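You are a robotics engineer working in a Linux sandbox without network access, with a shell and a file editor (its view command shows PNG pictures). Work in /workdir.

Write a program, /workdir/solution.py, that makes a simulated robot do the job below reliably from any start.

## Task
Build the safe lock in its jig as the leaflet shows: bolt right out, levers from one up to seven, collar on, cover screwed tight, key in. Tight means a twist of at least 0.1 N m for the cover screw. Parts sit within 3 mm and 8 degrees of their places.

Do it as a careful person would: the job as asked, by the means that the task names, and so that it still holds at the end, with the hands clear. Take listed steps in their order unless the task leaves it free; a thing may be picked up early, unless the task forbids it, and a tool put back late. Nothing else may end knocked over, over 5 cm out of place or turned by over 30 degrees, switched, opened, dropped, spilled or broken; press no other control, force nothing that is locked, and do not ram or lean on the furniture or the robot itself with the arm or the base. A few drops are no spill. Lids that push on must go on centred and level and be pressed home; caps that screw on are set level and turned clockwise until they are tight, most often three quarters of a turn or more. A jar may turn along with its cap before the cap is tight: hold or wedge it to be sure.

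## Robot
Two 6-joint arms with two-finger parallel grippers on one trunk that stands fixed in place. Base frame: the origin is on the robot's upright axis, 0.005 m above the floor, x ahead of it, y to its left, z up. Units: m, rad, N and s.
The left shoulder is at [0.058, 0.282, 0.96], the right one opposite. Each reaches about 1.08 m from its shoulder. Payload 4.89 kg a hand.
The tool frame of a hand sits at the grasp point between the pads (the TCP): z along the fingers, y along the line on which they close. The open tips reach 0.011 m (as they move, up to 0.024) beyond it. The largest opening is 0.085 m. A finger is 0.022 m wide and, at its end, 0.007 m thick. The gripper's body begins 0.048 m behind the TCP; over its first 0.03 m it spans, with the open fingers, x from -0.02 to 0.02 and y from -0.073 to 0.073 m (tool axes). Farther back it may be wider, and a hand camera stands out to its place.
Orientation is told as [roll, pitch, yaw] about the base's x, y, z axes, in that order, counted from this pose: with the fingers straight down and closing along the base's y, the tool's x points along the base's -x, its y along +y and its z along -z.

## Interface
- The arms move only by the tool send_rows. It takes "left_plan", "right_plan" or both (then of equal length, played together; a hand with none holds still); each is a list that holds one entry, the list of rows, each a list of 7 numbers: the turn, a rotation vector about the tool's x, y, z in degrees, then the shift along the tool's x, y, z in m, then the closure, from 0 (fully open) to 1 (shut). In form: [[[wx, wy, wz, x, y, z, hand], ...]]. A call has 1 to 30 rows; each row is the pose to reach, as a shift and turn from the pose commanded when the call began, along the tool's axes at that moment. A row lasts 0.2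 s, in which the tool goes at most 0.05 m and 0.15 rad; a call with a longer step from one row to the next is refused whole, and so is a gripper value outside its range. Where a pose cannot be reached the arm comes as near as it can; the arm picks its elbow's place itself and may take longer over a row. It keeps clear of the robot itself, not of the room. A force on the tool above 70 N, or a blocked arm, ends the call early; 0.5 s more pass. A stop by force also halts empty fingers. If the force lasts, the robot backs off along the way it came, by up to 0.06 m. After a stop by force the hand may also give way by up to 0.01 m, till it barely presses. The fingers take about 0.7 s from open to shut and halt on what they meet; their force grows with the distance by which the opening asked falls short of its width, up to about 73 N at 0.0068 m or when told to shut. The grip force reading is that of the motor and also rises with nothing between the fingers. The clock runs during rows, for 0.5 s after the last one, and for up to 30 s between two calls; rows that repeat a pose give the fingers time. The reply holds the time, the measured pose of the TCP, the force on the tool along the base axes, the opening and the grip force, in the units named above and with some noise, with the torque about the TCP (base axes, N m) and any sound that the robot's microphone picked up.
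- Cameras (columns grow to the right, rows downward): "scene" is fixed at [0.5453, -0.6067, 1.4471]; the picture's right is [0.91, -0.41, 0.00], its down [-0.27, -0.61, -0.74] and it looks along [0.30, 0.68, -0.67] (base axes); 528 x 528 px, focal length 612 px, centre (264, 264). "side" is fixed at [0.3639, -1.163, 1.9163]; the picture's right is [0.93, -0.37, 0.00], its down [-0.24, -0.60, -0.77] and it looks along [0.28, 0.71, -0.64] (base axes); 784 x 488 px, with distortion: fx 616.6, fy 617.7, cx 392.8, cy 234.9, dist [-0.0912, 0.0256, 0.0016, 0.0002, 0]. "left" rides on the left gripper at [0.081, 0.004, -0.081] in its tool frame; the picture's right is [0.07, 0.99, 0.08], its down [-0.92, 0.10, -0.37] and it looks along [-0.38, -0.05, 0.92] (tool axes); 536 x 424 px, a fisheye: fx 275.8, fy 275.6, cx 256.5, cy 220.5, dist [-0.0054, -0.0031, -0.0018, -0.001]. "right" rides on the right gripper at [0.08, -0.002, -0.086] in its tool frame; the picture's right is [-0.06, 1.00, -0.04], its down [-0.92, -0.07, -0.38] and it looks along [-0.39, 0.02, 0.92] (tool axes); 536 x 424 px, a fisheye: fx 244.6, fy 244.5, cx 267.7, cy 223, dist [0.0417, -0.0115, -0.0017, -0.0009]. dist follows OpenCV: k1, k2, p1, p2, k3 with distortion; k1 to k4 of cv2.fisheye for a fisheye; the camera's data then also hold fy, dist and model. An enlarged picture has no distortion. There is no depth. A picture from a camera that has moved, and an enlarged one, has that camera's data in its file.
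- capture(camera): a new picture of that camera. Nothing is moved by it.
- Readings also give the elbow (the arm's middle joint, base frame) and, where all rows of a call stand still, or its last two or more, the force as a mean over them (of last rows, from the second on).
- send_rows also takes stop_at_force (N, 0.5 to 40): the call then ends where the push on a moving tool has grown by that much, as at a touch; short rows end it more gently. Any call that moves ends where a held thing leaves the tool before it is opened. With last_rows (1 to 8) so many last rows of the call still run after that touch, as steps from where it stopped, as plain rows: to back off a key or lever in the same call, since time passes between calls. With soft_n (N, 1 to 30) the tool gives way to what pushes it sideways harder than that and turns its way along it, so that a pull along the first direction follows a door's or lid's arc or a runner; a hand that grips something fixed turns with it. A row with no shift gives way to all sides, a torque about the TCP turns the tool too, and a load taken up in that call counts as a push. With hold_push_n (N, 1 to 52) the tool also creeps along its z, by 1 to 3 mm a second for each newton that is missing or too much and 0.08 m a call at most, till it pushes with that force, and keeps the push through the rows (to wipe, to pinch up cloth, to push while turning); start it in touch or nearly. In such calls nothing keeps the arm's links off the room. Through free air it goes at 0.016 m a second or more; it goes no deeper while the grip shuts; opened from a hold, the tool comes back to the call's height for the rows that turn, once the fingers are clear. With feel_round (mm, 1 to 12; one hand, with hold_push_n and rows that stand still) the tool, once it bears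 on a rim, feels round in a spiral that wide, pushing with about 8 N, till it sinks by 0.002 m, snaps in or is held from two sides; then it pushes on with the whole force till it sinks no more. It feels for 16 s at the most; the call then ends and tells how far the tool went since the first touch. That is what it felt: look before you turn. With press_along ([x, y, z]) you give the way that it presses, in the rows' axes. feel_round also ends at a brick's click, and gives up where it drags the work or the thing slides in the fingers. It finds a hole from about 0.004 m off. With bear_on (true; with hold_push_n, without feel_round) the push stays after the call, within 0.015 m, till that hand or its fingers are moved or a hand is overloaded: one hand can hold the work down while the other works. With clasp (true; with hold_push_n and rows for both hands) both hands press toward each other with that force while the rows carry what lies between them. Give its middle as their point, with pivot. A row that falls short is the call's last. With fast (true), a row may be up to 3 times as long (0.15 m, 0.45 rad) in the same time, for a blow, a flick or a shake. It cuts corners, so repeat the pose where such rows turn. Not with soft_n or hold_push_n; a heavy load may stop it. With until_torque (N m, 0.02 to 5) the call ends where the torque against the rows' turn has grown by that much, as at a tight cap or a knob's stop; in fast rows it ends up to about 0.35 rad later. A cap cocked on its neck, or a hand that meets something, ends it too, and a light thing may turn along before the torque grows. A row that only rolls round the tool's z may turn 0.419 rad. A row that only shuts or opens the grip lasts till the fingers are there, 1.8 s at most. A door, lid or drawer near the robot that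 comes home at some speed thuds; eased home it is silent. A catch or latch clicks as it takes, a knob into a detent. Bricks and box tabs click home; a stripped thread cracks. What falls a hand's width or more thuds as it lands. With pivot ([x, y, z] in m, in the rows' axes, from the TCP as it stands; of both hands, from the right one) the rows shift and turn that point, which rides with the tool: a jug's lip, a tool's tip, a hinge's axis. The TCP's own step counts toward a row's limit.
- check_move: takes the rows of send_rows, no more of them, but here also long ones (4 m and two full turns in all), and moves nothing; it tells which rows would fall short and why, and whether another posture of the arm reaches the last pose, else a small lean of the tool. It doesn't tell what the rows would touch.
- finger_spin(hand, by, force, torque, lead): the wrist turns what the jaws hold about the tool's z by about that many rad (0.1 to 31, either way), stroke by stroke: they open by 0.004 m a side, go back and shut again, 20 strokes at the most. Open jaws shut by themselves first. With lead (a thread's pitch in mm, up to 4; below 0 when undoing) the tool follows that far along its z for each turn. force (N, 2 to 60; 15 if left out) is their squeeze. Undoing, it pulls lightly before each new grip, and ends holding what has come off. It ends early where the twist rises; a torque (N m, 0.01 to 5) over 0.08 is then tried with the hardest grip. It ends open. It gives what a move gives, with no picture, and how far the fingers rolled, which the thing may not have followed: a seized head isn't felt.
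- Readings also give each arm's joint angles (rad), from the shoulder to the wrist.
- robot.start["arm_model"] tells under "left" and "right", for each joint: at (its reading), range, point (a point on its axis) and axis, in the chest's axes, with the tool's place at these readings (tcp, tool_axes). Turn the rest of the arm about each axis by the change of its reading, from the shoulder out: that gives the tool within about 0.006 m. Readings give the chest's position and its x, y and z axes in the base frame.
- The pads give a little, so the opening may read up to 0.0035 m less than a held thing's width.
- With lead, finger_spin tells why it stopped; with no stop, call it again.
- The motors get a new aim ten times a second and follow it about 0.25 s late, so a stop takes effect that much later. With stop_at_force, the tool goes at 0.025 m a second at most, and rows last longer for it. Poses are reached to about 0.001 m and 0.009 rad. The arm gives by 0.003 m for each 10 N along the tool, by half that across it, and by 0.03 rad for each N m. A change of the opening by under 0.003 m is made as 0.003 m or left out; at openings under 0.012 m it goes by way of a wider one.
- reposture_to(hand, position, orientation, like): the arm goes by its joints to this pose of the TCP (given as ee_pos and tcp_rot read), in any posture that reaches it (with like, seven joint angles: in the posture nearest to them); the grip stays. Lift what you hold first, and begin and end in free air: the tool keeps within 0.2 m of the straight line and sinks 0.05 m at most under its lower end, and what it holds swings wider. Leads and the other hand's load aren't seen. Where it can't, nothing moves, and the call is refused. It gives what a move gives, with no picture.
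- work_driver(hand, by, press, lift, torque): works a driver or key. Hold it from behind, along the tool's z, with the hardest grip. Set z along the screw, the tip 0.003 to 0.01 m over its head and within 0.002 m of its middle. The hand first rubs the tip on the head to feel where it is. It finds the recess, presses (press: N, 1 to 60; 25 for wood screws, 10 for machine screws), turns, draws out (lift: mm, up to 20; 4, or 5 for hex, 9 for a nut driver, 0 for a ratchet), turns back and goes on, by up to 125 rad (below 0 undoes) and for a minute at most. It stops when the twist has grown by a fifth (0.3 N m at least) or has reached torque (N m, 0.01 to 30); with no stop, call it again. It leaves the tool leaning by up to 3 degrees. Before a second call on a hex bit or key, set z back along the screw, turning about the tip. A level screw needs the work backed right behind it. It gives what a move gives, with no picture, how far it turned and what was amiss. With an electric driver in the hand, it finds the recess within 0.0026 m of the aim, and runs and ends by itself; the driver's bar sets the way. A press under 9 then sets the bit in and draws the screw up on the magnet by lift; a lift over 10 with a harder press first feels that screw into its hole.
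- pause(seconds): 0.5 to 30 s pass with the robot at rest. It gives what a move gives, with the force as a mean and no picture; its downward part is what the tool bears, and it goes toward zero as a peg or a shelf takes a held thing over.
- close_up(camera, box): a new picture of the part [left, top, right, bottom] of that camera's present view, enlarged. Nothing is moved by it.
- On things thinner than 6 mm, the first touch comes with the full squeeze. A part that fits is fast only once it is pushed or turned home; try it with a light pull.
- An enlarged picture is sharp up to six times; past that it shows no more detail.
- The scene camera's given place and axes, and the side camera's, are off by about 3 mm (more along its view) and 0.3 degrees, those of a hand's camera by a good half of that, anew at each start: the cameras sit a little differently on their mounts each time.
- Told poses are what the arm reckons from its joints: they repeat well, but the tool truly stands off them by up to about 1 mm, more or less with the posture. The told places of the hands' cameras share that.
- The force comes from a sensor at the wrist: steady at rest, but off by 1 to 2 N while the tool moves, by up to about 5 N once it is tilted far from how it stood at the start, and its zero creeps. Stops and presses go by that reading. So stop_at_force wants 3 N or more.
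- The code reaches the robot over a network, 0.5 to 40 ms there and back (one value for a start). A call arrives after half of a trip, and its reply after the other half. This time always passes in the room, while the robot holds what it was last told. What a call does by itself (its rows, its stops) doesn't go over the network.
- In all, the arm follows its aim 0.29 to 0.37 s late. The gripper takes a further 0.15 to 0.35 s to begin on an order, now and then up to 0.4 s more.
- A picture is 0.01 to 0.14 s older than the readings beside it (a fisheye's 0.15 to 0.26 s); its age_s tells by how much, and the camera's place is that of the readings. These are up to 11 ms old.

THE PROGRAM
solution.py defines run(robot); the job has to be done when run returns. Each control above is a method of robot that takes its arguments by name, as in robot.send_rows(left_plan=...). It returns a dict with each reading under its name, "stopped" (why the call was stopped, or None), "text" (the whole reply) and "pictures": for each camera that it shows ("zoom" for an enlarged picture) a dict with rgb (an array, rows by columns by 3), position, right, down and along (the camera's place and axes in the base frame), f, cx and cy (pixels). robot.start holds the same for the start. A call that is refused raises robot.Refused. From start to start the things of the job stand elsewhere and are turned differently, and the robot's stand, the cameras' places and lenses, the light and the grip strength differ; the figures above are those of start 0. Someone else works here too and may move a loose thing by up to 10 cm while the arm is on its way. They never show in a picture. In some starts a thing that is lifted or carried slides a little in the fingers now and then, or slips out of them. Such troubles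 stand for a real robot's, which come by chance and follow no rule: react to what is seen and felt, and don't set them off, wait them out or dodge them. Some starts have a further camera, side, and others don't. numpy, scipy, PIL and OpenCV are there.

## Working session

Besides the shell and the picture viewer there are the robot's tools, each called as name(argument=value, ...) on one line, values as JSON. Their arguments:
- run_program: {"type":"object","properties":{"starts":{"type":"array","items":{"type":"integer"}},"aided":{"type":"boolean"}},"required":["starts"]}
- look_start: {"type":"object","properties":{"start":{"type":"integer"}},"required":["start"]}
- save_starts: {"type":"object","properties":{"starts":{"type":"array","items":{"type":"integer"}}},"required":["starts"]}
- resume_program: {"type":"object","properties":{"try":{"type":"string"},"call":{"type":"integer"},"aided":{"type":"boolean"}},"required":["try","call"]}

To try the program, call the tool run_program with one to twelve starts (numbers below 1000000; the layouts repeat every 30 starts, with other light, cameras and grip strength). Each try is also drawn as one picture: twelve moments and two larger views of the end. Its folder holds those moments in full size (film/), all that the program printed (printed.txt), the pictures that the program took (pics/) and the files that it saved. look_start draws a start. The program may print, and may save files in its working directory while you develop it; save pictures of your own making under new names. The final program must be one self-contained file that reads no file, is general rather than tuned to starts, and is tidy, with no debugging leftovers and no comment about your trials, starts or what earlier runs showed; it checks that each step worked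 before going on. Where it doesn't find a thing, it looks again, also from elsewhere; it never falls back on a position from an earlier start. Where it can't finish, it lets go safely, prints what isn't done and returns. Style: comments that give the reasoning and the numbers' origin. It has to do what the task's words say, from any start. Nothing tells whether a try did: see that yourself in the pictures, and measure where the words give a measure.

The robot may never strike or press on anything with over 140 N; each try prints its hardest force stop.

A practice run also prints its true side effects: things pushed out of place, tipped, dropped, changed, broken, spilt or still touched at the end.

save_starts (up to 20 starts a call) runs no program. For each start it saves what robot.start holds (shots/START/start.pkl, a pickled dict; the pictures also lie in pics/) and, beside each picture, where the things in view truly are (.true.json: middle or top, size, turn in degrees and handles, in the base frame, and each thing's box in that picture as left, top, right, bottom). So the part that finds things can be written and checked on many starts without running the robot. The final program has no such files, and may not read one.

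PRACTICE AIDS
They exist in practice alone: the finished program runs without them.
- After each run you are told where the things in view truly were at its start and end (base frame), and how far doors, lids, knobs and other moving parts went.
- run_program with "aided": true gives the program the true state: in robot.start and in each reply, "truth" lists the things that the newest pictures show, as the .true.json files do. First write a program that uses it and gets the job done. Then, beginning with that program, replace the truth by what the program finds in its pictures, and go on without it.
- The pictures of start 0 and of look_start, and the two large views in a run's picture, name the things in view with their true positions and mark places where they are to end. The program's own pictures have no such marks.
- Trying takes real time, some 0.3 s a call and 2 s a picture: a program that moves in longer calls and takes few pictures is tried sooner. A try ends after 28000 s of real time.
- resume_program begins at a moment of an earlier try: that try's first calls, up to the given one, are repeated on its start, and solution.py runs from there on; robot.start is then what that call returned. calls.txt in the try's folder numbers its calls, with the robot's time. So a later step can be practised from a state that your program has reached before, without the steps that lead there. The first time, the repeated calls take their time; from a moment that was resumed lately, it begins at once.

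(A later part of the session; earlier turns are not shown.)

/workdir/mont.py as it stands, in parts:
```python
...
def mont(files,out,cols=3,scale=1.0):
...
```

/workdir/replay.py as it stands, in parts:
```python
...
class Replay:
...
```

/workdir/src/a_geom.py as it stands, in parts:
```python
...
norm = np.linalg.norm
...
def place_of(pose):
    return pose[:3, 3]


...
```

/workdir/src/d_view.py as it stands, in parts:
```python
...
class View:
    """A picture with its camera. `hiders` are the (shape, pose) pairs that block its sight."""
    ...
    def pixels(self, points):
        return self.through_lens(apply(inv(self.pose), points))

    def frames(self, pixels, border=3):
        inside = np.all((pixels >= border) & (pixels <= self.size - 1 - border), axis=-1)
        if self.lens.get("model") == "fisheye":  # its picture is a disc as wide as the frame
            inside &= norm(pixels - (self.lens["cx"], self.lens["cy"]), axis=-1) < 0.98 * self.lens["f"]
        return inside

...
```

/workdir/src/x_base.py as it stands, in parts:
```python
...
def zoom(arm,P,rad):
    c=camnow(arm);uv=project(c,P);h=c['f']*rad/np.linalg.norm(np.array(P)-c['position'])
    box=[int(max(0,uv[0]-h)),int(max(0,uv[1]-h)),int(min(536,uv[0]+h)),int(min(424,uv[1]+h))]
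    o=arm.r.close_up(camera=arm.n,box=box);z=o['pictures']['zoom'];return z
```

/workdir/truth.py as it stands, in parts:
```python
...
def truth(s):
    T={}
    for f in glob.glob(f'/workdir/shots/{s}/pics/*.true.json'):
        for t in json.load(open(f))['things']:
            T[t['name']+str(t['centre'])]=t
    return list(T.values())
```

```bash
cd /workdir && cat src/i_fitter.py
```

```text
# ---------------------------------------------------------------- taking the parts and putting them in

SQUEEZE = 4 * MM  # asked under a part's width: about 35 N
LET_GO = 3.2 * MM  # asked over a part's width: the least change of the opening that the gripper makes
TIP_GAP = 0.8 * MM  # kept between the fingertips and what lies under them
DETOUR = 15  # the cost of laying a part down and taking it anew; a millimetre of lacking room costs 3


def bottom_of(tool, opening):
    """The height of the hand's lowest point."""
    return apply(tool, hand_shape(round(opening, 3)).points)[:, 2].min()


def room_between(hand_a, hand_b, b_in_a):
    """The room between two hands (m). Their rear parts are less well known, and count as larger."""
    return min((a.distance(apply(pose, b.points)) - 0.2 * np.maximum(0, -0.02 - b.points[:, 2])).min()
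               for a, b, pose in ((hand_a, hand_b, b_in_a), (hand_b, hand_a, inv(b_in_a))))


class Planner(Finder):
    """Choosing grips."""

    def crowding(self, tool, opening, part, things):
        """The cost of the hand having less than 1.5 mm of room, summed over the bench and the things."""
        hand = hand_shape(round(opening, 3))
        points = apply(tool, hand.points)
        rooms = [points[:, 2].min() - self.top]
        for thing in things:
            if thing is not part and (thing is self.tray or norm(thing.middle() - place_of(tool)) < 0.2):
                rooms.append(min(thing.shape.distance(apply(inv(thing.pose), points)).min(),
                                 hand.distance(apply(inv(tool) @ thing.pose, thing.shape.points[::4])).min()))
        return sum(3 * max(0, 1.5 - room / MM) + 20 * np.clip(-room / MM - 0.3, 0, 1) for room in rooms)

    def stop_height(self, part, seat, in_hand, width):
        """How far over its seat a part is when the fingertips are as low as they may go."""
        floor = seat[2, 3] + (part.entry if part.kind == "screw" else 0)
        return floor + TIP_GAP - bottom_of(seat @ inv(in_hand), width)

    def best_seat(self, arm, part, in_hand, width, spare=0.01):
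        """The cost of putting in a part held like this, and its seat in the case's frame (None: out of reach)."""
        options = []
        for yaw in np.arange(0, 360, 15) * DEG if part.round else [0]:
            seat = part.seat @ turn(z=yaw)
            tool = self.jig.pose @ seat @ inv(in_hand)
            if arm.reaches(tool, spare) and arm.reaches(raised(tool, part.entry + 0.02), spare):
                options.append((0.2 * abs(arm.posture(tool)[1]) * part.round, seat, tool))
        best = np.inf, None
        for cost, seat, tool in sorted(options, key=lambda option: option[0]):
            if cost >= best[0]:
                break
            height = max(0, self.stop_height(part, self.jig.pose @ seat, in_hand, width))
            cost += self.crowding(raised(tool, height), width + LET_GO, part, [self.jig])
            best = min(best, (cost, seat), key=lambda option: option[0])
        return best

    def takeovers(self, arm, part):
        """The grips with which an arm could take a part from the other hand and put it in, the best first."""
        grips = [grip for grip in grips_for(part) if not (grip.roll or grip.twist or grip.offset or grip.probe)]
        options = [(grip.cost + min(DETOUR, self.best_seat(arm, part, inv(grip.tool), grip.width)[0]), grip)
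                   for grip in grips]
        return sorted(options, key=lambda option: option[0])

    def plan_handover(self, giver, held, width, takeovers):
        """The cost, the other hand's grip and the part's pose for passing on a part (held: the tool in its frame).

        The hands meet in a V, each from its own side, low over the bench in front of the jig. The V stays
        under 156 degrees, as a hand that points straight sideways puts two of its wrist's axes in line.
        """
        hand = hand_shape(round(width + 8 * MM, 3))
        spot = shift(apply(self.jig.pose, (0, -0.16, 0))[0], 0, self.top + 0.13)
        for cost, grip in takeovers:
            a, b = held[:3, 2], grip.tool[:3, 2]
            if np.cos(156 * DEG) < a @ b < np.cos(80 * DEG):
                pose = spot @ inv(shift(*grip.point) @ axes_of((b - a) * giver.shoulder[1], -a - b))
                if (giver.reaches(pose @ held, 0.04) and self.other(giver).reaches(pose @ grip.tool, 0.04)
                        and room_between(hand, hand_shape(grip.opening), inv(held) @ grip.tool) > 1.2 * MM):
                    return cost, grip, pose
        return np.inf, None, None

    def choose_grip(self, part, tried):
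        """The arm and the grip that have reach and room both where the part lies and where it goes."""
        if part.kind == "collar" and part.pose[2, 2] < 0:  # its two faces are alike
            part.pose = part.pose @ shift(z=COLLAR * self.unit) @ turn(x=np.pi)
        nearer = self.right if apply(inv(self.jig.pose), part.middle())[0] > 0 else self.left
        grips = grips_for(part) + (pinches_for(part) if part.astray else [])
        options = [(grip.cost + 2 * (arm is not nearer) + (arm is not self.arm), arm, grip)
                   for arm in (self.left, self.right) for grip in grips]
        takeovers = functools.cache(self.takeovers)
        best = np.inf, None, None
        for cost, arm, grip in sorted(options, key=lambda option: option[0]):
            if cost >= best[0]:
                break
            tool = grip.approach(part.pose)
            if tool[2, 2] > -0.6 or not (self.in_range(arm, tool) and arm.reaches(raised(tool, 0.06))):
                continue
            for distance, angle in (apart(other, tool) for other in tried):
                cost += 3 * (distance < 1.5 * MM and angle < 0.05) + 2 * (distance < 8 * MM and angle < 0.6)
            cost += self.crowding(tool, grip.opening, part, self.others(part))
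            if cost < best[0] and grip.pinch:
                onward = self.plan_handover(arm, grip.tool, grip.width, takeovers(self.other(arm), part))[0]
                cost += min(DETOUR + 5, onward)
            elif cost < best[0]:
                cost += min(DETOUR, self.best_seat(arm, part, inv(grip.tool), grip.width)[0])
            if cost < best[0]:
                best = cost, arm, grip
        if best[1] is None:
            raise Trouble(f"the {part.name} is out of reach")
        dbg('grip', part.name, best[1].side, 'cost %.1f' % best[0], {k: np.round(v * (1e3 if k == 'point' else 1), 3) for k, v in vars(best[2]).items() if k not in ('tool', 'axes') and np.any(v)})
        return best[1:]


class Fitter(Planner):
    """Taking the parts and putting them into the case."""

    def fit(self, part):
        """Get a part into its seat, finding and taking it anew whenever it gets away."""
        tried = []
        for _ in range(25):
            try:
                if not part.known:
                    part.astray = True
                    self.find([part], part.middle(), 0.1)
                    part.seated = self.lies_in(part, self.jig.pose @ part.seat)
                elif self.pick(part, tried):
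                    self.put_in(part)
            except Slipped:
                dbg('NOTE slipped', part.name)
                self.unload(self.arm)
                part.known = False
            if part.seated:
                return
        raise Trouble(f"the {part.name} would not go in")

    # -- taking

    def look_closely(self, part):
        """Measure a part anew from just above it: it may have been moved meanwhile. True if it is there."""
        view = self.arm.look(part.surround(0.012))
        tilt = {"lever": 3, "key": 1.5}.get(part.kind, 0.3)
        pose, support = best_fit(part.shape, [part.pose], view, spread_of(2, 0.3, tilt, 3), hiders=self.hiders(part))
        part.known = support > SEEN and self.bears_its_mark(part, view, pose)
        if part.known:
            part.pose = pose
        return part.known

    def pick(self, part, tried):
        """Try once to take a part. True if a hand then holds it by a grip that can put it in."""
        arm, grip = self.choose_grip(part, tried)
        self.use(arm)
        planned = grip.approach(part.pose)
        lift = part.heights().max() - bottom_of(planned, grip.opening) + 0.008
        arm.opening = grip.opening
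        self.travel(raised(planned, lift + 0.012))
        if not self.look_closely(part) or np.any(np.greater(apart(planned, grip.approach(part.pose)), (3 * MM, 0.08))):
            return False
        tool = grip.approach(part.pose)
        tried.append(tool)
        part.astray |= len(tried) > 2  # from now on any grip will do
        arm.move(raised(tool, lift), step=0.01)
        if grip.probe:
            # Closing fingers reach out. The arm gives by about a millimetre under a few newtons; it rises by the rest.
            rise = tip_depth(grip.width) - tip_depth(grip.opening) - MM
            if arm.touch_down(raised(tool, -grip.probe)) and rise > 0:
                arm.move(raised(arm.aim, rise))
        elif arm.feel(tool, step=2.5 * MM):
            dbg('touched at', (arm.pose - tool)[2, 3] / MM, arm.force)
            arm.move(raised(arm.aim, 0.7 * MM))
        if (arm.pose - tool)[2, 3] > 4.2 * MM - grip.probe / 2 or not self.close_on(arm, part, grip):
            dbg('NOTE no hold', (arm.pose - tool)[2, 3] / MM)
            return False
        low = arm.aim
        arm.move(raised(low, 0.026), step=0.008)
        if not self.look_at_load(part):
            arm.touch_down(low)
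            self.let_go(arm)
            part.known = False
            return False
        if grip.pinch and not self.hand_over(part):
            self.set_down(part)
            return False
        return True

    def close_on(self, arm, part, grip):
        """Shut the fingers on a part. If the width tells that they missed it, open them again."""
        arm.grip(max(0.0, grip.width - (2 if part.kind in ("bolt", "cover") else 1) * SQUEEZE))
        dbg('gripped', part.name, 'width %.1f of %.1f' % (arm.width / MM, grip.width / MM), arm.reply[arm.side + '_grip_force'], arm.force)
        if not max(arm.opening + MM, grip.width - 4 * MM) < arm.width < grip.width + 2 * MM:
            arm.grip(grip.opening)
            return False
        # The pads centre the part and turn it in line with them; along them it stays where it was.
        miss = place_of(inv(grip.approach(part.pose)) @ arm.pose)
        part.in_hand, part.width = shift(-miss[0], 0, -miss[2]) @ inv(grip.tool), grip.width
        arm.load, arm.hold = part, arm.width
        return True

    def look_at_load(self, part, doubtful=False):
        """Measure how a part sits in the fingers. False if it is not seen there.

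        One picture hardly tells a slide along the fingers from one across them. So the former is
        only allowed for when the part is not seen as expected, or has just missed its seat.
        """
        arm = self.arm
        part.pose = arm.pose @ part.in_hand
        view = arm.look(part.surround(0.016))
        options = dict(hiders=self.hiders(part), axes=arm.pose)
        firm = np.array([1.5 * MM, 0.5 * MM, 0.2 * MM, 0.01, 0.02, 0.02])
        loose = firm * (2, 1, 10, 3, 6, 2)
        pose, support = best_fit(part.shape, [part.pose], view, loose if doubtful else firm, **options)
        if support < SEEN + 0.06:
            pads = arm.pose @ shift(z=tip_depth(part.width) - 4 * MM)
            guesses = [pads @ shift(x * MM, 0, z * MM) @ turn(y=swivel * DEG) @ inv(pads) @ part.pose
                       for swivel in (0, 10, -10, 22, -22) for z in (0, 4) for x in (0, 4, -4)]
            pose, support = best_fit(part.shape, guesses, view, loose, 0.7, **options)
        dbg('in hand', part.name, place_of(inv(arm.pose) @ pose - part.in_hand) / MM, rotvec_of(inv(arm.pose) @ pose @ inv(part.in_hand)) / DEG, 'w %.1f' % (arm.width / MM))
        if support > SEEN:
            part.pose, part.in_hand = pose, inv(arm.pose) @ pose
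        return support > SEEN

    def unload(self, arm):
        part, arm.load = arm.load, None
        if part:
            part.pose, part.in_hand = arm.pose @ part.in_hand, None

    def let_go(self, arm):
        opening = np.clip(arm.load.width + LET_GO, 0.0125, WIDEST)
        self.unload(arm)
        arm.grip(opening)

    def hand_over(self, part):
        """Pass a part to the other hand, which takes it the right way up. False if it stays where it is."""
        giver, taker = self.arm, self.other(self.arm)
        _, grip, meeting = self.plan_handover(giver, inv(part.in_hand), part.width, self.takeovers(taker, part))
        if grip is None:
            return False
        dbg('NOTE handover', part.name, grip.point / MM, grip.pitch / DEG, grip.yaw / DEG)
        self.travel(meeting @ inv(part.in_hand))
        if not self.look_at_load(part):
            return False
        taker.opening = grip.opening
        clear = tip_depth(grip.opening) - apply(inv(grip.tool), part.shape.points)[:, 2].min() + 0.012
        self.travel(part.pose @ grip.tool @ shift(z=-clear - 0.08), taker, rest=0)
        taker.move(part.pose @ grip.tool @ shift(z=-clear), step=0.02, rest=2)
        pose, support = best_fit(part.shape, [part.pose], taker.look(part.surround(0.012)), spread_of(1.2, 1.2, 2, 2),
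                                 hiders=[(hand_shape(giver.width), giver.pose)])
        if support > SEEN:
            part.pose = pose
        taken = not taker.feel(part.pose @ grip.tool, step=2.5 * MM) and self.close_on(taker, part, grip)
        idle = giver if taken else taker
        idle.load = None
        idle.grip(np.clip(idle.width + 6 * MM * taken, 0.0125, WIDEST))
        idle.move(idle.aim @ shift(z=-0.08), step=0.012)
        self.arm = idle
        self.use(self.other(idle))
        return taken

    def set_down(self, part):
        """Lay a held part on the free bench in front of the jig, turned as nearly as can be as it is to go in."""
        arm = self.arm
        pose = arm.aim @ part.in_hand
        # Level it. A part on its side is leant only as far as the hand can lean, and tips over by itself.
        face = pose[:3, 2] * (1 if pose[2, 2] > -0.5 else -1)
        angle = 0 if part.kind in ("key", "screw") else min(np.arccos(np.clip(face[2], -1, 1)), 40 * DEG)
        pose = turn(*angle * direction(np.cross(face, (0, 0, 1)))) @ shift(*-part.middle(pose)) @ pose
        pose = raised(pose, self.top - min(part.heights(pose).min(), bottom_of(pose @ inv(part.in_hand), part.width)))
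        taken = np.concatenate([apply(t.pose, t.shape.points[::5]) for t in self.others(part)])[:, :2]
        options = []
        for x, y, yaw in itertools.product(np.arange(-0.2, 0.21, 0.04), (-0.16, -0.2), np.arange(0, 360, 20) * DEG):
            spot = apply(self.jig.pose, (x, y, 0))[:2]
            laid = shift(*spot) @ turn(z=yaw) @ pose
            if arm.reaches(laid @ inv(part.in_hand), 0.03):
                lack = max(0, 0.09 - norm(taken - spot, axis=1).min())
                options.append((100 * lack + abs(x) + abs(wrap(yaw_of(laid) - yaw_of(self.jig.pose))), laid))
        tool = min(options, key=lambda option: option[0])[1] @ inv(part.in_hand)
        dbg('NOTE set down', part.name, pstr(tool @ part.in_hand))
        self.travel(raised(tool, 0.03), rest=0)
        arm.touch_down(raised(tool, -0.004))
        self.let_go(arm)
        arm.move(raised(arm.aim, 0.03), step=0.008)
        part.known = False

    # -- putting in

    def look_at_case(self):
        """The case as the arm reckons it in this posture, which is up to a millimetre off any other."""
        view = self.arm.look(self.jig.surround(0.0))
        pose, support = best_fit(self.jig.shape, [self.jig.pose], view, spread_of(1, 0.5, 0.15, 0.2),
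                                 hiders=self.hiders(self.jig))
        return pose if support > SEEN else self.jig.pose

    def put_in(self, part):
        """Bring a held part over its seat, lower it and let it go. Where it will not go in, lay it down."""
        arm = self.arm
        for count, aside in enumerate(((0, 0), (0, 0), (1, 0), (-1, 0), (0, 1), (0, -1))):
            cost, place = self.best_seat(arm, part, part.in_hand, part.width, spare=0.002)
            if cost > 2 * DETOUR:
                break
            hover = part.entry + 4 * MM
            self.travel(raised(self.jig.pose @ place, hover) @ inv(part.in_hand))
            if not self.look_at_load(part, doubtful=count > 0):
                break
            seat = self.look_at_case() @ place
            tool = seat @ shift(*np.multiply(aside, MM)) @ inv(part.in_hand)
            arm.align(raised(tool, hover), apply(part.in_hand, part.fits))
            dbg('aligned', (apply(inv(seat) @ arm.pose @ part.in_hand, part.fits) - part.fits)[:, :2].ravel() / MM)
            lowest = max(-3 * MM, self.stop_height(part, seat, part.in_hand, part.width))
            arm.touch_down(raised(tool, lowest))
            height = (arm.pose - tool)[2, 3]
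            dbg('lowered to %.1f of %.1f' % (height / MM, lowest / MM), arm.force)
            if height < max(lowest + 2 * MM, part.proud + part.entry / 3):  # well in: it slides home by itself
                self.let_go(arm)
                arm.move(raised(arm.aim, hover - height + 0.012), step=0.008, rest=1)
                self.check_seat(part, seat)
                return
            dbg('NOTE missed seat', part.name, height / MM)
            arm.move(raised(tool, hover), step=0.008)
        self.set_down(part)

    def check_seat(self, part, seat):
        """Look whether a part lies in its seat."""
        part.pose = raised(seat, part.proud)
        view = self.arm.look(part.surround(0.012))
        part.pose, support = best_fit(part.shape, [part.pose], view, spread_of(1, 1, 1, 2), hiders=self.hiders(part))
        part.known = part.seated = (support > SEEN and self.bears_its_mark(part, view, part.pose)
                                    and self.lies_in(part, seat))
        dbg('SEATED?' if part.seated else 'NOTE unseated', part.name, place_of(inv(seat) @ part.pose) / MM, rotvec_of(inv(seat) @ part.pose) / DEG)

    def lies_in(self, part, seat):
        """True if a part is within the 3 mm and 8 degrees asked for, less a margin for the measuring."""
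        off = inv(raised(seat, part.proud)) @ part.pose
        misses = apply(off, part.fits) - part.fits
        angle = tilt_of(off) if part.round else norm(rotvec_of(off))
        return (norm(misses[:, :2], axis=1).max() < 2.3 * MM and abs(misses[:, 2]).max() < 2.6 * MM + part.proud / 4
                and angle < (12 if part.proud else 6) * DEG)
```

```bash
cd /workdir && cat src/k_screws.py src/m_run.py src/z_dev.py build.sh resume.py ed.py drv.py sl.sh
```

```text
# ---------------------------------------------------------------- the cover screws

PITCH = 1.0 * MM
# Squeezes and twists (N m) to wring a screw with. 0.1 N m is asked for and the sensor's noise is about
# 0.02. Hard pads tend to jump off the low head, so each grade serves only if the one before it slips.
WRINGS = ((6.5 * MM, 0.19), (7.5 * MM, 0.18), (10 * MM, 0.17), (10 * MM, 0.16), (10 * MM, 0.14))


class Builder(Fitter):
    """Screwing the cover down with the fingers, whose pads carry up to about 0.25 N m on a head.

    The seated head stands only 4 mm high: tips a millimetre over the cover slide off it, and tips that
    the thread draws onto the cover rub and feign tightness. So the cover's height is felt first, each
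    stroke ends before the gap under the tips is used up, and only a fresh grip may prove tightness.
    """

    def plan_strokes(self, spot, width):
        """The arm, its grip, and the yaws between which it can turn a screw, the larger first.

        An upright hand has nearly a whole turn. Farther away it has to lean, and has less.
        """
        for pitch in np.array([0, -5, -8, -12, -18]) * DEG:
            # A leaning pad takes the head near its lower corner.
            grip = Grip(np.zeros(3), 0.0, width, 0, pitch).tool @ shift(x=-6 * MM * bool(pitch))
            grip = raised(grip, -bottom_of(grip, width))
            options = []
            for arm in (self.arm, self.left, self.right):
                yaws = arm.posture(shift(*spot) @ grip)[2] + np.arange(-2.8, 2.81, 0.1)
                able = [arm.reaches(shift(*spot) @ turn(z=yaw) @ grip) for yaw in yaws]
                for ok, run in itertools.groupby(zip(able, yaws), key=lambda pair: pair[0]):
                    run = [yaw for _, yaw in run]
                    options.append((ok * len(run), arm, run[-1], run[0]))
            count, arm, first, last = max(options, key=lambda option: option[0])
            if count > 15:
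                return arm, grip, first, last
        raise Trouble("a screw is out of reach")

    def swing(self, spot, angle, **options):
        """Turn the hand clockwise about the vertical through a spot. Returns why it stopped early, or None."""
        arm = self.arm
        if norm(lean_of(arm.aim)) < 2 * DEG:  # only a pure roll may have long rows
            rows = [arm.aim @ turn(z=a) for a in np.linspace(0, angle, int(abs(angle) / 0.3) + 2)[1:]]
        else:
            rows = [shift(*spot) @ turn(z=-a) @ shift(*-spot) @ arm.aim
                    for a in np.linspace(0, angle, int(abs(angle) / 0.135) + 2)[1:]]
        return arm.follow(rows, **options)

    def take_head(self, screw, on_cover, gap, squeeze):
        """Grip the head with the tips about a gap over the cover. Returns the true gap, or None with no hold."""
        arm, height = self.arm, gap
        for _ in range(4):  # the arm lands up to half a millimetre off
            arm.move(raised(on_cover, 3 * MM), raised(on_cover, height), step=0.004, rest=1)
            miss = (arm.pose - on_cover)[2, 3] - gap
            if abs(miss) < 0.15 * MM + 0.3 * gap:
                break
            height -= 0.5 * miss
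        stopped = arm.grip(max(0.0, screw.width - squeeze))
        dbg('  head gap %.2f>%.2f w %.1f g %.0f' % ((miss + gap) / MM, (arm.pose - on_cover)[2, 3] / MM, arm.width / MM, arm.reply[arm.side + '_grip_force']), arm.force)
        if stopped or arm.width < screw.width - 2 * MM:
            arm.grip(screw.width + 4 * MM)
            return None
        return (arm.pose - on_cover)[2, 3]

    def wring(self, spot, enough):
        """Turn a gripped head on in small steps, up to a twist. Returns the greatest twist read.

        The steps are not ended by torque: after such a stop the hand turns back, which loosens the screw again.
        """
        twists = [0.0]
        while len(twists) < 6 and twists[-1] < enough and not self.swing(spot, 0.1):
            twists.append(self.arm.torque[2])
        dbg('  stroke wring', np.array(twists), '.')
        return max(twists)

    def tighten(self, screw):
        """Run a screw down stroke by stroke, until the wrist feels it tight."""
        screw.width = 10.2 * self.unit
        spot = apply(self.jig.pose @ screw.seat, (0, 0, screw.entry))
        arm, grip, first, last = self.plan_strokes(spot, screw.width)
        dbg('strokes', arm.side, lean_of(grip), first, last)
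        self.use(arm)
        arm.opening = free = screw.width + 4 * MM
        self.travel(raised(shift(*spot) @ turn(z=(first + last) / 2) @ grip, 0.018))
        spot = apply(self.look_at_case() @ screw.seat, (0, 0, screw.entry))
        on_cover = shift(*spot) @ turn(z=first) @ grip
        self.swing(spot, (last - first) / 2)
        arm.move(raised(on_cover, 0.018), rest=2)
        if not arm.touch_down(raised(on_cover, -0.004)) or abs((arm.pose - on_cover)[2, 3]) > 2.5 * MM:
            raise Trouble(f"the cover was not felt beside {screw.name}")
        on_cover[2, 3] = arm.pose[2, 3]

        turns, slips, zeros = 0.0, 0, [0.0]
        for _ in range(70):
            nearly_home = turns > 5  # a loose screw stands over 5 mm proud
            gap = self.take_head(screw, on_cover, (0.6 if nearly_home else 1.3) * MM, SQUEEZE)
            if gap is not None:
                stroke = np.clip(2 * np.pi * (gap - 0.2 * MM) / PITCH, 0.6, first - last)
                resisted = self.swing(spot, stroke, until_torque=0.09) or arm.torque[2] > np.median(zeros) + 0.05
                turns += (first - arm.unwound_yaw(arm.pose)) / (2 * np.pi)
                dbg('turns %.2f' % turns)
                arm.grip(free)
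                self.swing(spot, arm.unwound_yaw(arm.aim) - first)
                zeros.append(arm.torque[2])
                if not resisted and turns < 7.5:
                    continue
            squeeze, tight = WRINGS[min(slips, len(WRINGS) - 1)]
            if self.take_head(screw, on_cover, 0.35 * MM, squeeze) is not None:
                twist = self.wring(spot, np.median(zeros) + tight) - np.median(zeros)
                arm.grip(free)
                screw.tight = twist >= tight
                slips += twist > 0.06
            if screw.tight or slips > 8 or turns > 14:
                break
        arm.move(raised(arm.aim, 0.018), step=0.008, rest=2)


def run(robot):
    job = Builder(robot)
    job.survey()
    for part in job.parts[:-1]:
        job.fit(part)
    for screw in job.screws:
        job.tighten(screw)
        print(screw.name, screw.tight)
    job.fit(job.key)
    job.park(job.arm)

# ================= practice harness (not part of the final program) =================
import pickle,time,traceback,sys
np.set_printoptions(suppress=True,precision=2,linewidth=200,legacy='1.25')
_LOG=[];_FITS=[];_ROB=[None];_JOB=[];_DRAW=[]
def dbg(*a):
    r=_ROB[0];_LOG.append('[%d %.0fs] '%(r.n,r.clock)+' '.join(str(x) for x in a))
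def pstr(p): return '(%.1f %.1f %.1f y%.1f t%.1f)'%(*place_of(p)*1e3,yaw_of(p)/DEG,tilt_of(p)/DEG) if p is not None else 'None'
class Rec:
    def __init__(s,r): s.r=r;s.start=r.start;s.Refused=r.Refused;s.calls=[];s.n=0;s.clock=0;s.truth={}
    def __getattr__(s,name):
        def f(**kw):
            try:o=getattr(s.r,name)(**kw)
            except s.Refused as e:
                s.n+=1;s.calls.append((name,kw,{'refused':str(e)}));dbg('REFUSED',e);raise
            s.n+=1;s.clock=o.get('clock',s.clock)
            s.calls.append((name,kw,{k:({c:{a:b for a,b in p.items() if a!='rgb'} for c,p in v.items()} if k=='pictures' else v) for k,v in o.items()}))
            if o.get('pictures') and o.get('truth'):s.truth=o['truth']
            odd=[l for l in o['text'].split('\n') if not l.startswith(('left','right','chest','clock','taken','stops so far')) and 'of its own' not in l and 'as much as was asked' not in l]
            if odd:dbg('   !!',name,odd)
            if s.n>1200:raise RuntimeError('too many calls')
            return o
        return f
_bf=best_fit
def best_fit(shape,guesses,view,spread,*a,**k):
    guesses=list(guesses);t=time.time();r=_bf(shape,guesses,view,spread,*a,**k)
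    if r[0] is None:return r
    who=sys._getframe(1).f_code.co_name
    _FITS.append((_ROB[0].n,who,shape,r[0],view,view.pose,k.get('hiders',()),guesses))
    _DRAW.append((_ROB[0].n,who,view.edges_of(shape,r[0],k.get('hiders',()))[1],r[0],view.pose))
    d=apart(r[0],guesses[0]);dbg('  fit#%d'%(len(_FITS)-1),who,'sup %.2f'%r[1],pstr(r[0]),'moved %.1fmm %.1fdeg'%(d[0]*1e3,d[1]/DEG));return r
_spot=Finder.spot
def _sp(self,thing,view,*a):
    t=time.time();_spot(self,thing,view,*a)
    if thing.known:
        dbg('spotted',thing.name,thing.belly,'%.1fs'%(time.time()-t));best_fit(thing.shape,[thing.pose],view,spread_of(.01,.01,.01,.01),hiders=self.hiders(thing))
    else:dbg('not spotted',thing.name,'%.1fs'%(time.time()-t))
Finder.spot=_sp
_spa=Finder.spot_astray
def _sa(self,thing,view,*a):
    t=time.time();_spa(self,thing,view,*a);dbg('NOTE astray',thing.name,thing.known,'%.1fs'%(time.time()-t),_vs(self,thing) if thing.known else '')
Finder.spot_astray=_sa
_tn=Finder.take_note
def _t(self,thing,view):
    _tn(self,thing,view)
    if thing.astray:best_fit(thing.shape,[thing.pose],view,spread_of(.01,.01,.01,.01),hiders=self.hiders(thing))
Finder.take_note=_t
def _vs(j,thing):
    name={'lever':'red white green yellow blue orange black'.split()[int(thing.name[-1])-1]+' marked' if thing.kind=='lever' else '','screw':'cover screw','cover':'lock cover'}.get(thing.kind,thing.kind)
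    P=thing.shape.points;c=apply(thing.pose,(P.min(0)+P.max(0))/2)
    T=sorted([x for x in _ROB[0].truth if name in x['name']],key=lambda x:norm(x['centre']-c))
    return 'err %s yaw %.0f/%.0f tilt %.0f/%.0f'%(np.round((c-T[0]['centre'])*1e3,1),yaw_of(thing.pose)/DEG,T[0]['yaw'],tilt_of(thing.pose)/DEG,T[0]['tilt']) if T else 'no truth'
_init=Bench.__init__
def _in(self,r):_init(self,r);_JOB.append(self)
Bench.__init__=_in
_CK={}
def _state(j):
    return dict(n=_ROB[0].n,scale=j.scale,arm=j.arm.side,arms={a.side:dict(mount_error=a.mount_error,case=a.case,aim=a.aim,pose=a.pose,opening=a.opening,width=a.width,force=a.force,torque=a.torque) for a in(j.left,j.right)},
      legend={a.side:l for a,l in j.legend.items()},things={t.name:dict(pose=t.pose,known=t.known,belly=t.belly,seated=t.seated,astray=t.astray) for t in j.things})
def _restore(j):
    s=_RESUME[1];j.scale=s['scale'];j.jig.shape=jig_shape(j.scale);j.list_parts();j.arm=getattr(j,s['arm'])
    for k,v in s['arms'].items():vars(getattr(j,k)).update(v)
    j.legend={getattr(j,k):v for k,v in s['legend'].items()}
    for t in j.things:
        vars(t).update(s['things'].get(t.name,{}))
        if t.belly is not None:t.shape=lever_shape(j.scale,t.belly)
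_fit=Fitter.fit
def _f(self,part):
    if '_RESUME' in globals() and part.seated:return
    _CK[part.name]=_state(self);dbg('=====',part.name);_fit(self,part);_CK['after '+part.name]=_state(self)
Fitter.fit=_f
if '_RESUME' in globals():Finder.survey=_restore
_run=run
def run(robot):
    r=_ROB[0]=Rec(robot)
    if "_RESUME" in globals():r.start=_RESUME[0]
    try:_run(r)
    except BaseException:
        dbg(traceback.format_exc()[-900:]);print(repr(sys.exc_info()[1]))
    dbg('END scale',_JOB[0].scale)
    if type(robot).__name__!='Replay':
        open('log.txt','w').write('\n'.join(_LOG)+'\n');pickle.dump((r.start,r.calls),open('rec.pkl','wb'));pickle.dump(_DRAW,open('fits.pkl','wb'));pickle.dump(_CK,open('ck.pkl','wb'))
#!/bin/bash
cd /workdir; cat src/[a-w]_*.py src/z_dev.py > solution.py; python3 -m py_compile solution.py
"""python3 resume.py RUN 'checkpoint' [extra.py]: builds solution.py to go on from a checkpoint"""
import sys,pickle,base64,glob,zlib
run=glob.glob('/workdir/runs/'+sys.argv[1])[0];ck=pickle.load(open(run+'/ck.pkl','rb'))[sys.argv[2]];st=pickle.load(open(run+'/rec.pkl','rb'))[0]
for p in st['pictures'].values():p['rgb']=p['rgb']*0
src=''.join(open(f).read() for f in sorted(glob.glob('/workdir/src/[a-w]_*.py'))+sys.argv[3:])
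src+='\nimport pickle,base64,zlib\n_RESUME=pickle.loads(zlib.decompress(base64.b64decode(%r)))\n'%base64.b64encode(zlib.compress(pickle.dumps((st,ck))))+open('/workdir/src/z_dev.py').read()
open('/workdir/solution.py','w').write(src);compile(src,'s','exec');print('call',ck['n'])
def sub(f,*pairs):
    import glob
    p=glob.glob(f'/workdir/src/{f}*')[0];s=open(p).read()
    for a,b in zip(pairs[::2],pairs[1::2]):
        assert s.count(a)==1,(f,s.count(a),a)
        s=s.replace(a,b)
    open(p,'w').write(s)
def between(f,a,b,new):
    import glob
    p=glob.glob(f'/workdir/src/{f}*')[0];s=open(p).read();i=s.index(a);j=s.index(b,i+1) if b else len(s)
    open(p,'w').write(s[:i]+new+s[j:])
from replay import *
G=program('solution.py');globals().update({k:v for k,v in G.items() if not k.startswith('__')})
def views(run,n):
    st,c=pickle.load(open(f'runs/{run}/rec.pkl','rb'));ck=list(pickle.load(open(f'runs/{run}/ck.pkl','rb')).values())[-1]
    P=[(k['camera'],o['pictures']['zoom']) for _,k,o in c if 'zoom' in o.get('pictures',{})][-n:];F=sorted(glob.glob(f'runs/{run}/pics/*zoom.png'))[-n:]
    V=[]
    for (s,p),f in zip(P,F):p['rgb']=cv2.imread(f)[:,:,::-1].copy();V.append(View(p,ck['arms'][s]['mount_error']))
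    return V,ck
grep "stroke\|head gap\|turns\|!!" runs/$1/log.txt | grep -v "torque grew" | sed 's/\[[0-9]* [0-9]*s\]//; s/  */ /g; s/\[[-0-9. ]*\]$//; s/head gap//; s/stroke //; s/twist /T/' | tr '\n' '|' | sed 's/|  /\n /g' | cut -c1-200
```

```bash
cd /workdir && ls runs | tr '\n' ' ' && ls runs/021_start1/pics | tail -5 && cat mont.py replay.py truth.py && cat src/x3.py src/x2.py | head -60 && python3 - <<'E'
import cv2,glob,numpy as np
F=sorted(glob.glob('/workdir/runs/021_start1/pics/*zoom.png'))[-3:]
I=[cv2.imread(f) for f in F];print([i.shape for i in I])
h=520
cv2.imwrite('/workdir/v/drv3.png',np.hstack([cv2.resize(i,(int(i.shape[1]*h/i.shape[0]),h)) for i in I]))
E
```

```text
002_start0 003_start0 005_start0 006_start0 007_start0 008_start1 008_start5 008_start8 009_start0 009_start1 009_start5 009_start8 010_start8 011_start8 012_start10 012_start11 012_start12 012_start2 012_start3 012_start30 012_start4 012_start6 012_start7 012_start9 013_start12 014_start11 015_start3 016_start10 017_start1 018_start1 018_start12 018_start2 018_start7 019_start12 020_start12 021_start1 453_zoom.png
456_zoom.json
456_zoom.png
457_zoom.json
457_zoom.png
import sys,cv2,numpy as np
def mont(files,out,cols=3,scale=1.0):
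    ims=[cv2.imread(f) if isinstance(f,str) else f for f in files]
    ims=[cv2.resize(i,None,fx=scale,fy=scale,interpolation=cv2.INTER_AREA if scale<1 else cv2.INTER_CUBIC) for i in ims]
    ims=[cv2.cvtColor(i,cv2.COLOR_GRAY2BGR) if i.ndim==2 else i for i in ims]
    h=max(i.shape[0] for i in ims);w=max(i.shape[1] for i in ims)
    rows=(len(ims)+cols-1)//cols
    M=np.zeros((rows*h,cols*w,3),np.uint8)
    for k,i in enumerate(ims):
        M[k//cols*h:k//cols*h+i.shape[0],k%cols*w:k%cols*w+i.shape[1]]=i
    cv2.imwrite(out,M)
if __name__=='__main__':
    mont(sys.argv[4:],sys.argv[1],int(sys.argv[2]),float(sys.argv[3]))
"""python3 replay.py RUNDIR [solution file]: runs a program against the recorded replies."""
import pickle,glob,sys,os,cv2,numpy as np
from mont import mont
class End(BaseException):pass
class Replay:
    replay=True
    class Refused(Exception):pass
    def __init__(s,run):
        s.start,s.calls=pickle.load(open(run+'/rec.pkl','rb'));s.i=0
        s.files=[f for f in sorted(glob.glob(run+'/pics/*.png'),key=lambda f:int(os.path.basename(f).split('_')[0]))]
        n=sum(len(c[2].get('pictures',{})) for c in s.calls);s.files=s.files[len(s.files)-n:]
    def __getattr__(s,name):
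        def f(**kw):
            if s.i>=len(s.calls) or s.calls[s.i][0]!=name:raise End('replay diverges at call %d: %s'%(s.i+1,name))
            o=s.calls[s.i][2];s.i+=1
            if o.get('refused'):raise s.Refused(o['refused'])
            for p in o.get('pictures',{}).values():p['file']=s.files.pop(0);p['rgb']=cv2.imread(p['file'])[:,:,::-1].copy()
            return o
        return f
def program(src):
    G={'__name__':'sol'};exec(compile(open(src).read(),src,'exec'),G);return G
def replay(run,src=None):
    run=glob.glob('/workdir/runs/'+run)[0];G=program(src or run+'/solution.py');G['run'](Replay(run));return G
import json,glob,numpy as np
def truth(s):
    T={}
    for f in glob.glob(f'/workdir/shots/{s}/pics/*.true.json'):
        for t in json.load(open(f))['things']:
            T[t['name']+str(t['centre'])]=t
    return list(T.values())
def run(robot):
    b=Bench(robot);b.use(b.right);v=b.find_jig();b.size_up_jig(v);dbg('scale',b.scale,pstr(b.jig.pose));b.calibrate(True)
    dbg('scale',b.scale,pstr(b.jig.pose),place_of(b.arm.mount_error)*1e3,rotvec_of(b.arm.mount_error)*1e3,'top',b.top)
    b.overlook(apply(b.jig.pose,(0.25,-0.07,0)),0.18)
    b.overlook(apply(b.jig.pose,(0.22,0.075,0)),0.1)
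    b.use(b.left)
    dbg('left',pstr(b.jig.pose),place_of(b.arm.mount_error)*1e3,rotvec_of(b.arm.mount_error)*1e3,'top',b.top)
    b.overlook(apply(b.jig.pose,(-0.24,-0.03,0)),0.145)
def run(robot):
    np.set_printoptions(suppress=True,precision=1,linewidth=160)
    R=Arm(robot,'right');out=open('log.txt','w')
    aim=[R.pose];q0=[None]
    def go(n,*ts,step=.04,rest=1,**kw):
        path=[]
        for a,b in zip((aim[0],*ts),ts):path+=R.line(a,b,step)
        R.pose=aim[0];R.follow(path,rest,**kw);aim[0]=ts[-1]
        q=np.array(R.reply['right_joint angles'])[[0,1,3,4,5,6]]*1e3
        if q0[0] is None:q0[0]=q
        print(n,(place_of(R.pose)-place_of(T))*1e3,rotvec_of(R.pose@inv(T))*1e3,q-q0[0],file=out)
    T=tool_pose((.83,-.02,.86),0)
    go('arr',raised(T,.01),T)
    for k in (1,2,3,4,5,6,5,4,3,2,1,0):go('x%.1f'%(k*.2),shift(x=k*.2*MM)@T)
    for k in (1,2,3,4,3,2,1,0):go('y%.1f'%(k*.3),shift(y=k*.3*MM)@T)
    for k in (1,2,3,4,5,4,3,2,1,0):go('rx%d'%(k*3),tool_pose((.83,-.02,.86),0,(k*.003,0)))
    for k in (1,2,3,2,1,0):t=shift(k*.2*MM,k*.2*MM)@T;go('hop xy%.1f'%(k*.2),raised(t,.004),t,step=.0021)
    for k in (1,2,3,4,3,2,1,0):t=tool_pose((.83,-.02,.86),k*.003,(k*.003,0));go('hop rxz%d'%(k*3),raised(t,.004),t,step=.0021)
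    for k in (1,2,3,2,1,0):t=tool_pose((.83+k*.0002,-.02+k*.0002,.86),k*.002,(k*.002,0));go('wig %d'%(k*2),shift(.003,.003,.004)@t@turn(.02,.02,.02),t,step=.0021)
    for k in range(1,7):go('down%d'%(k*5),raised(T,-.005*k),step=.0013,stop_at_force=4,rest=0)
    for k in range(1,5):go('down%.1f'%(30+k*.3),raised(T,-.03-.0003*k))
    out.close()
[(536, 536, 3), (536, 536, 3), (536, 536, 3)]
```

View /workdir/v/drv3.png

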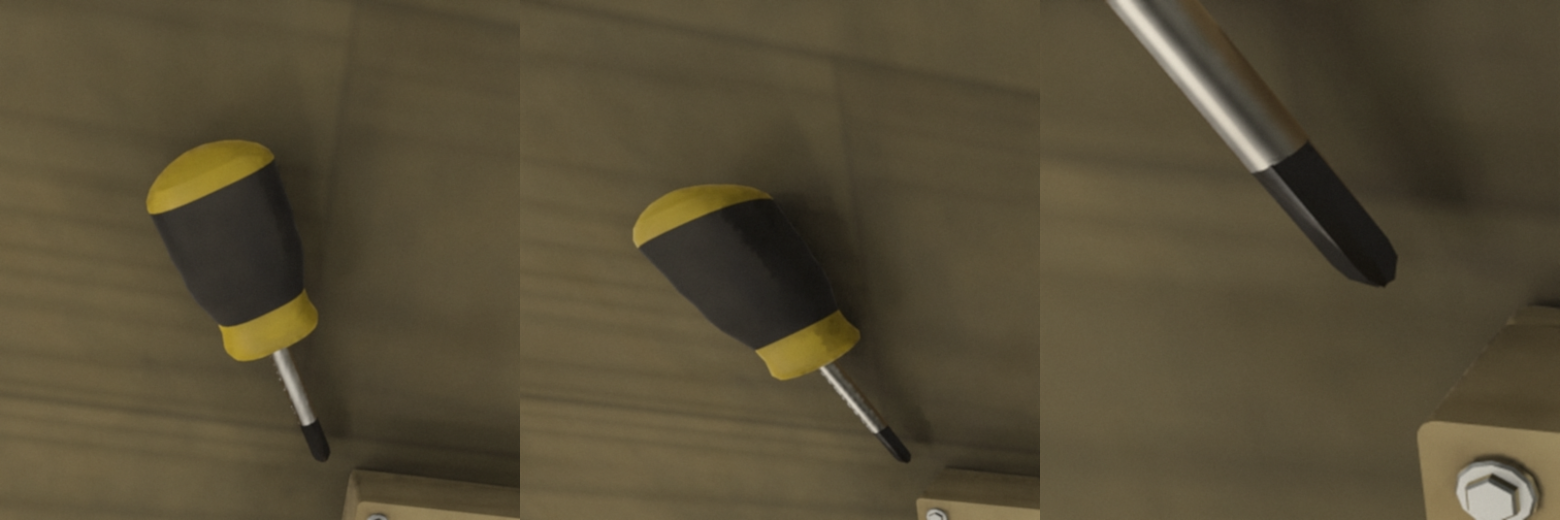

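```bash
cd /workdir && ./build.sh && python3 - <<'E'
from truth import *
import os
for s in sorted(map(int,os.listdir('shots'))):
    T=truth(s);d=[t for t in T if 'driver' in t['name']];c=[t for t in T if 'cover' in t['name'] and 'screw' not in t['name']]
    if s==0:print([t['name'] for t in T],d)
    print(s,[(np.round(t['centre'],3).tolist(),np.round(np.array(t['size'])*1e3,1).tolist(),round(t['yaw']),t.get('tilt')) for t in d],np.round(c[0]['size'][0]/.12,3) if c else None)
E
python3 - <<'E'
import sys;sys.path.insert(0,'/workdir')
import os;os.chdir('/workdir')
from drv import *
ims=[]
for run in ['012_start10','012_start11','012_start12','012_start2','012_start3','012_start30','012_start4','012_start6','012_start7','012_start9','009_start5','009_start8']:
    R=Replay('runs/'+run);k=0;best=None
    for i,(n,kw,o) in enumerate(R.calls[:60]):
        for p in o.get('pictures',{}).values():
            f=R.files[k];k+=1
            d=[t for t in o.get('truth',[]) if 'driver' in t['name']]
            if d:
                p['rgb']=cv2.imread(f)[:,:,::-1];v=View(p);px=v.pixels(np.array(d[0]['centre']));res=p['f']/norm(d[0]['centre']-place_of(v.pose))
                if v.frames(px[None],20)[0] and (best is None or res>best[0]):best=(res,i,f,px)
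    print(run,best[:2] if best else None)
    if best:
        im=cv2.imread(best[2]);r=int(best[0]*.07);ims.append(cv2.resize(cv2.getRectSubPix(im,(2*r,2*r),tuple(map(float,best[3]))),(240,240)))
mont(ims,'v/drv12.png',6)
E
```

```text
['red marked lever', 'white marked lever', 'green marked lever', 'yellow marked lever', 'blue marked lever', 'orange marked lever', 'black marked lever', 'lever collar', 'lock bolt', 'lock cover', 'safe key', 'cover screw', 'cover screw', 'stubby screwdriver'] [{'name': 'stubby screwdriver', 'centre': [0.83, -0.376, 0.752], 'size': [0.094, 0.036, 0.033], 'yaw': -51.0, 'tilt': 0, 'foot_top_z': [0.735, 0.768], 'handles': [[0.814, -0.356, 0.751]], 'box': [20, 253, 35, 273]}]
0 [([0.83, -0.376, 0.752], [94.0, 36.0, 33.0], -51, 0)] 1.033
1 [] 0.992
2 [] 1.0
3 [] 1.033
4 [([0.903, -0.424, 0.763], [92.0, 35.0, 32.0], -10, 0)] 1.008
5 [] 0.992
6 [] 1.033
7 [([0.804, -0.355, 0.747], [93.0, 35.0, 32.0], -25, 0)] 1.025
8 [([0.893, -0.447, 0.751], [93.0, 35.0, 32.0], -36, 0)] 1.017
9 [([0.72, -0.438, 0.75], [91.0, 34.0, 32.0], 29, 0)] 1.0
10 [([0.883, -0.371, 0.761], [95.0, 36.0, 33.0], 28, 0)] 1.042
11 [([0.887, -0.3, 0.756], [89.0, 34.0, 31.0], 68, 0)] 0.975
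12 [([0.871, -0.424, 0.758], [93.0, 35.0, 32.0], 63, 0)] 1.017
13 [([0.916, -0.386, 0.764], [95.0, 36.0, 33.0], -6, 0)] 1.033
14 [] 0.975
15 [] 0.983
16 [([0.75, -0.434, 0.759], [94.0, 36.0, 33.0], 25, 0)] 1.025
17 [([0.899, -0.419, 0.747], [95.0, 36.0, 33.0], -20, 0)] 1.042
18 [] 1.025
19 [([0.83, -0.442, 0.757], [93.0, 35.0, 32.0], -32, 0)] 1.017
30 [([0.83, -0.376, 0.752], [94.0, 36.0, 33.0], -51, 0)] 1.033
31 [([0.829, -0.375, 0.751], [91.0, 34.0, 31.0], 25, 0)] 0.992
32 [([0.831, -0.254, 0.748], [91.0, 35.0, 32.0], -9, 0)] 1.0
60 [([0.83, -0.376, 0.752], [94.0, 36.0, 33.0], -51, 0)] 1.033
61 [] 0.992
012_start10 (917.5346320690101, 18)
012_start11 (931.4512409268283, 18)
012_start12 (881.158785918226, 18)
012_start2 (981.6620326631166, 18)
012_start3 (1076.5273902197407, 18)
012_start30 (989.735722688038, 18)
012_start4 (899.7415279155958, 18)
012_start6 (970.4244373960072, 18)
012_start7 (972.382853062255, 18)
012_start9 (1058.7774679626984, 18)
009_start5 (919.6030353714932, 18)
009_start8 (884.1352053411222, 18)
```

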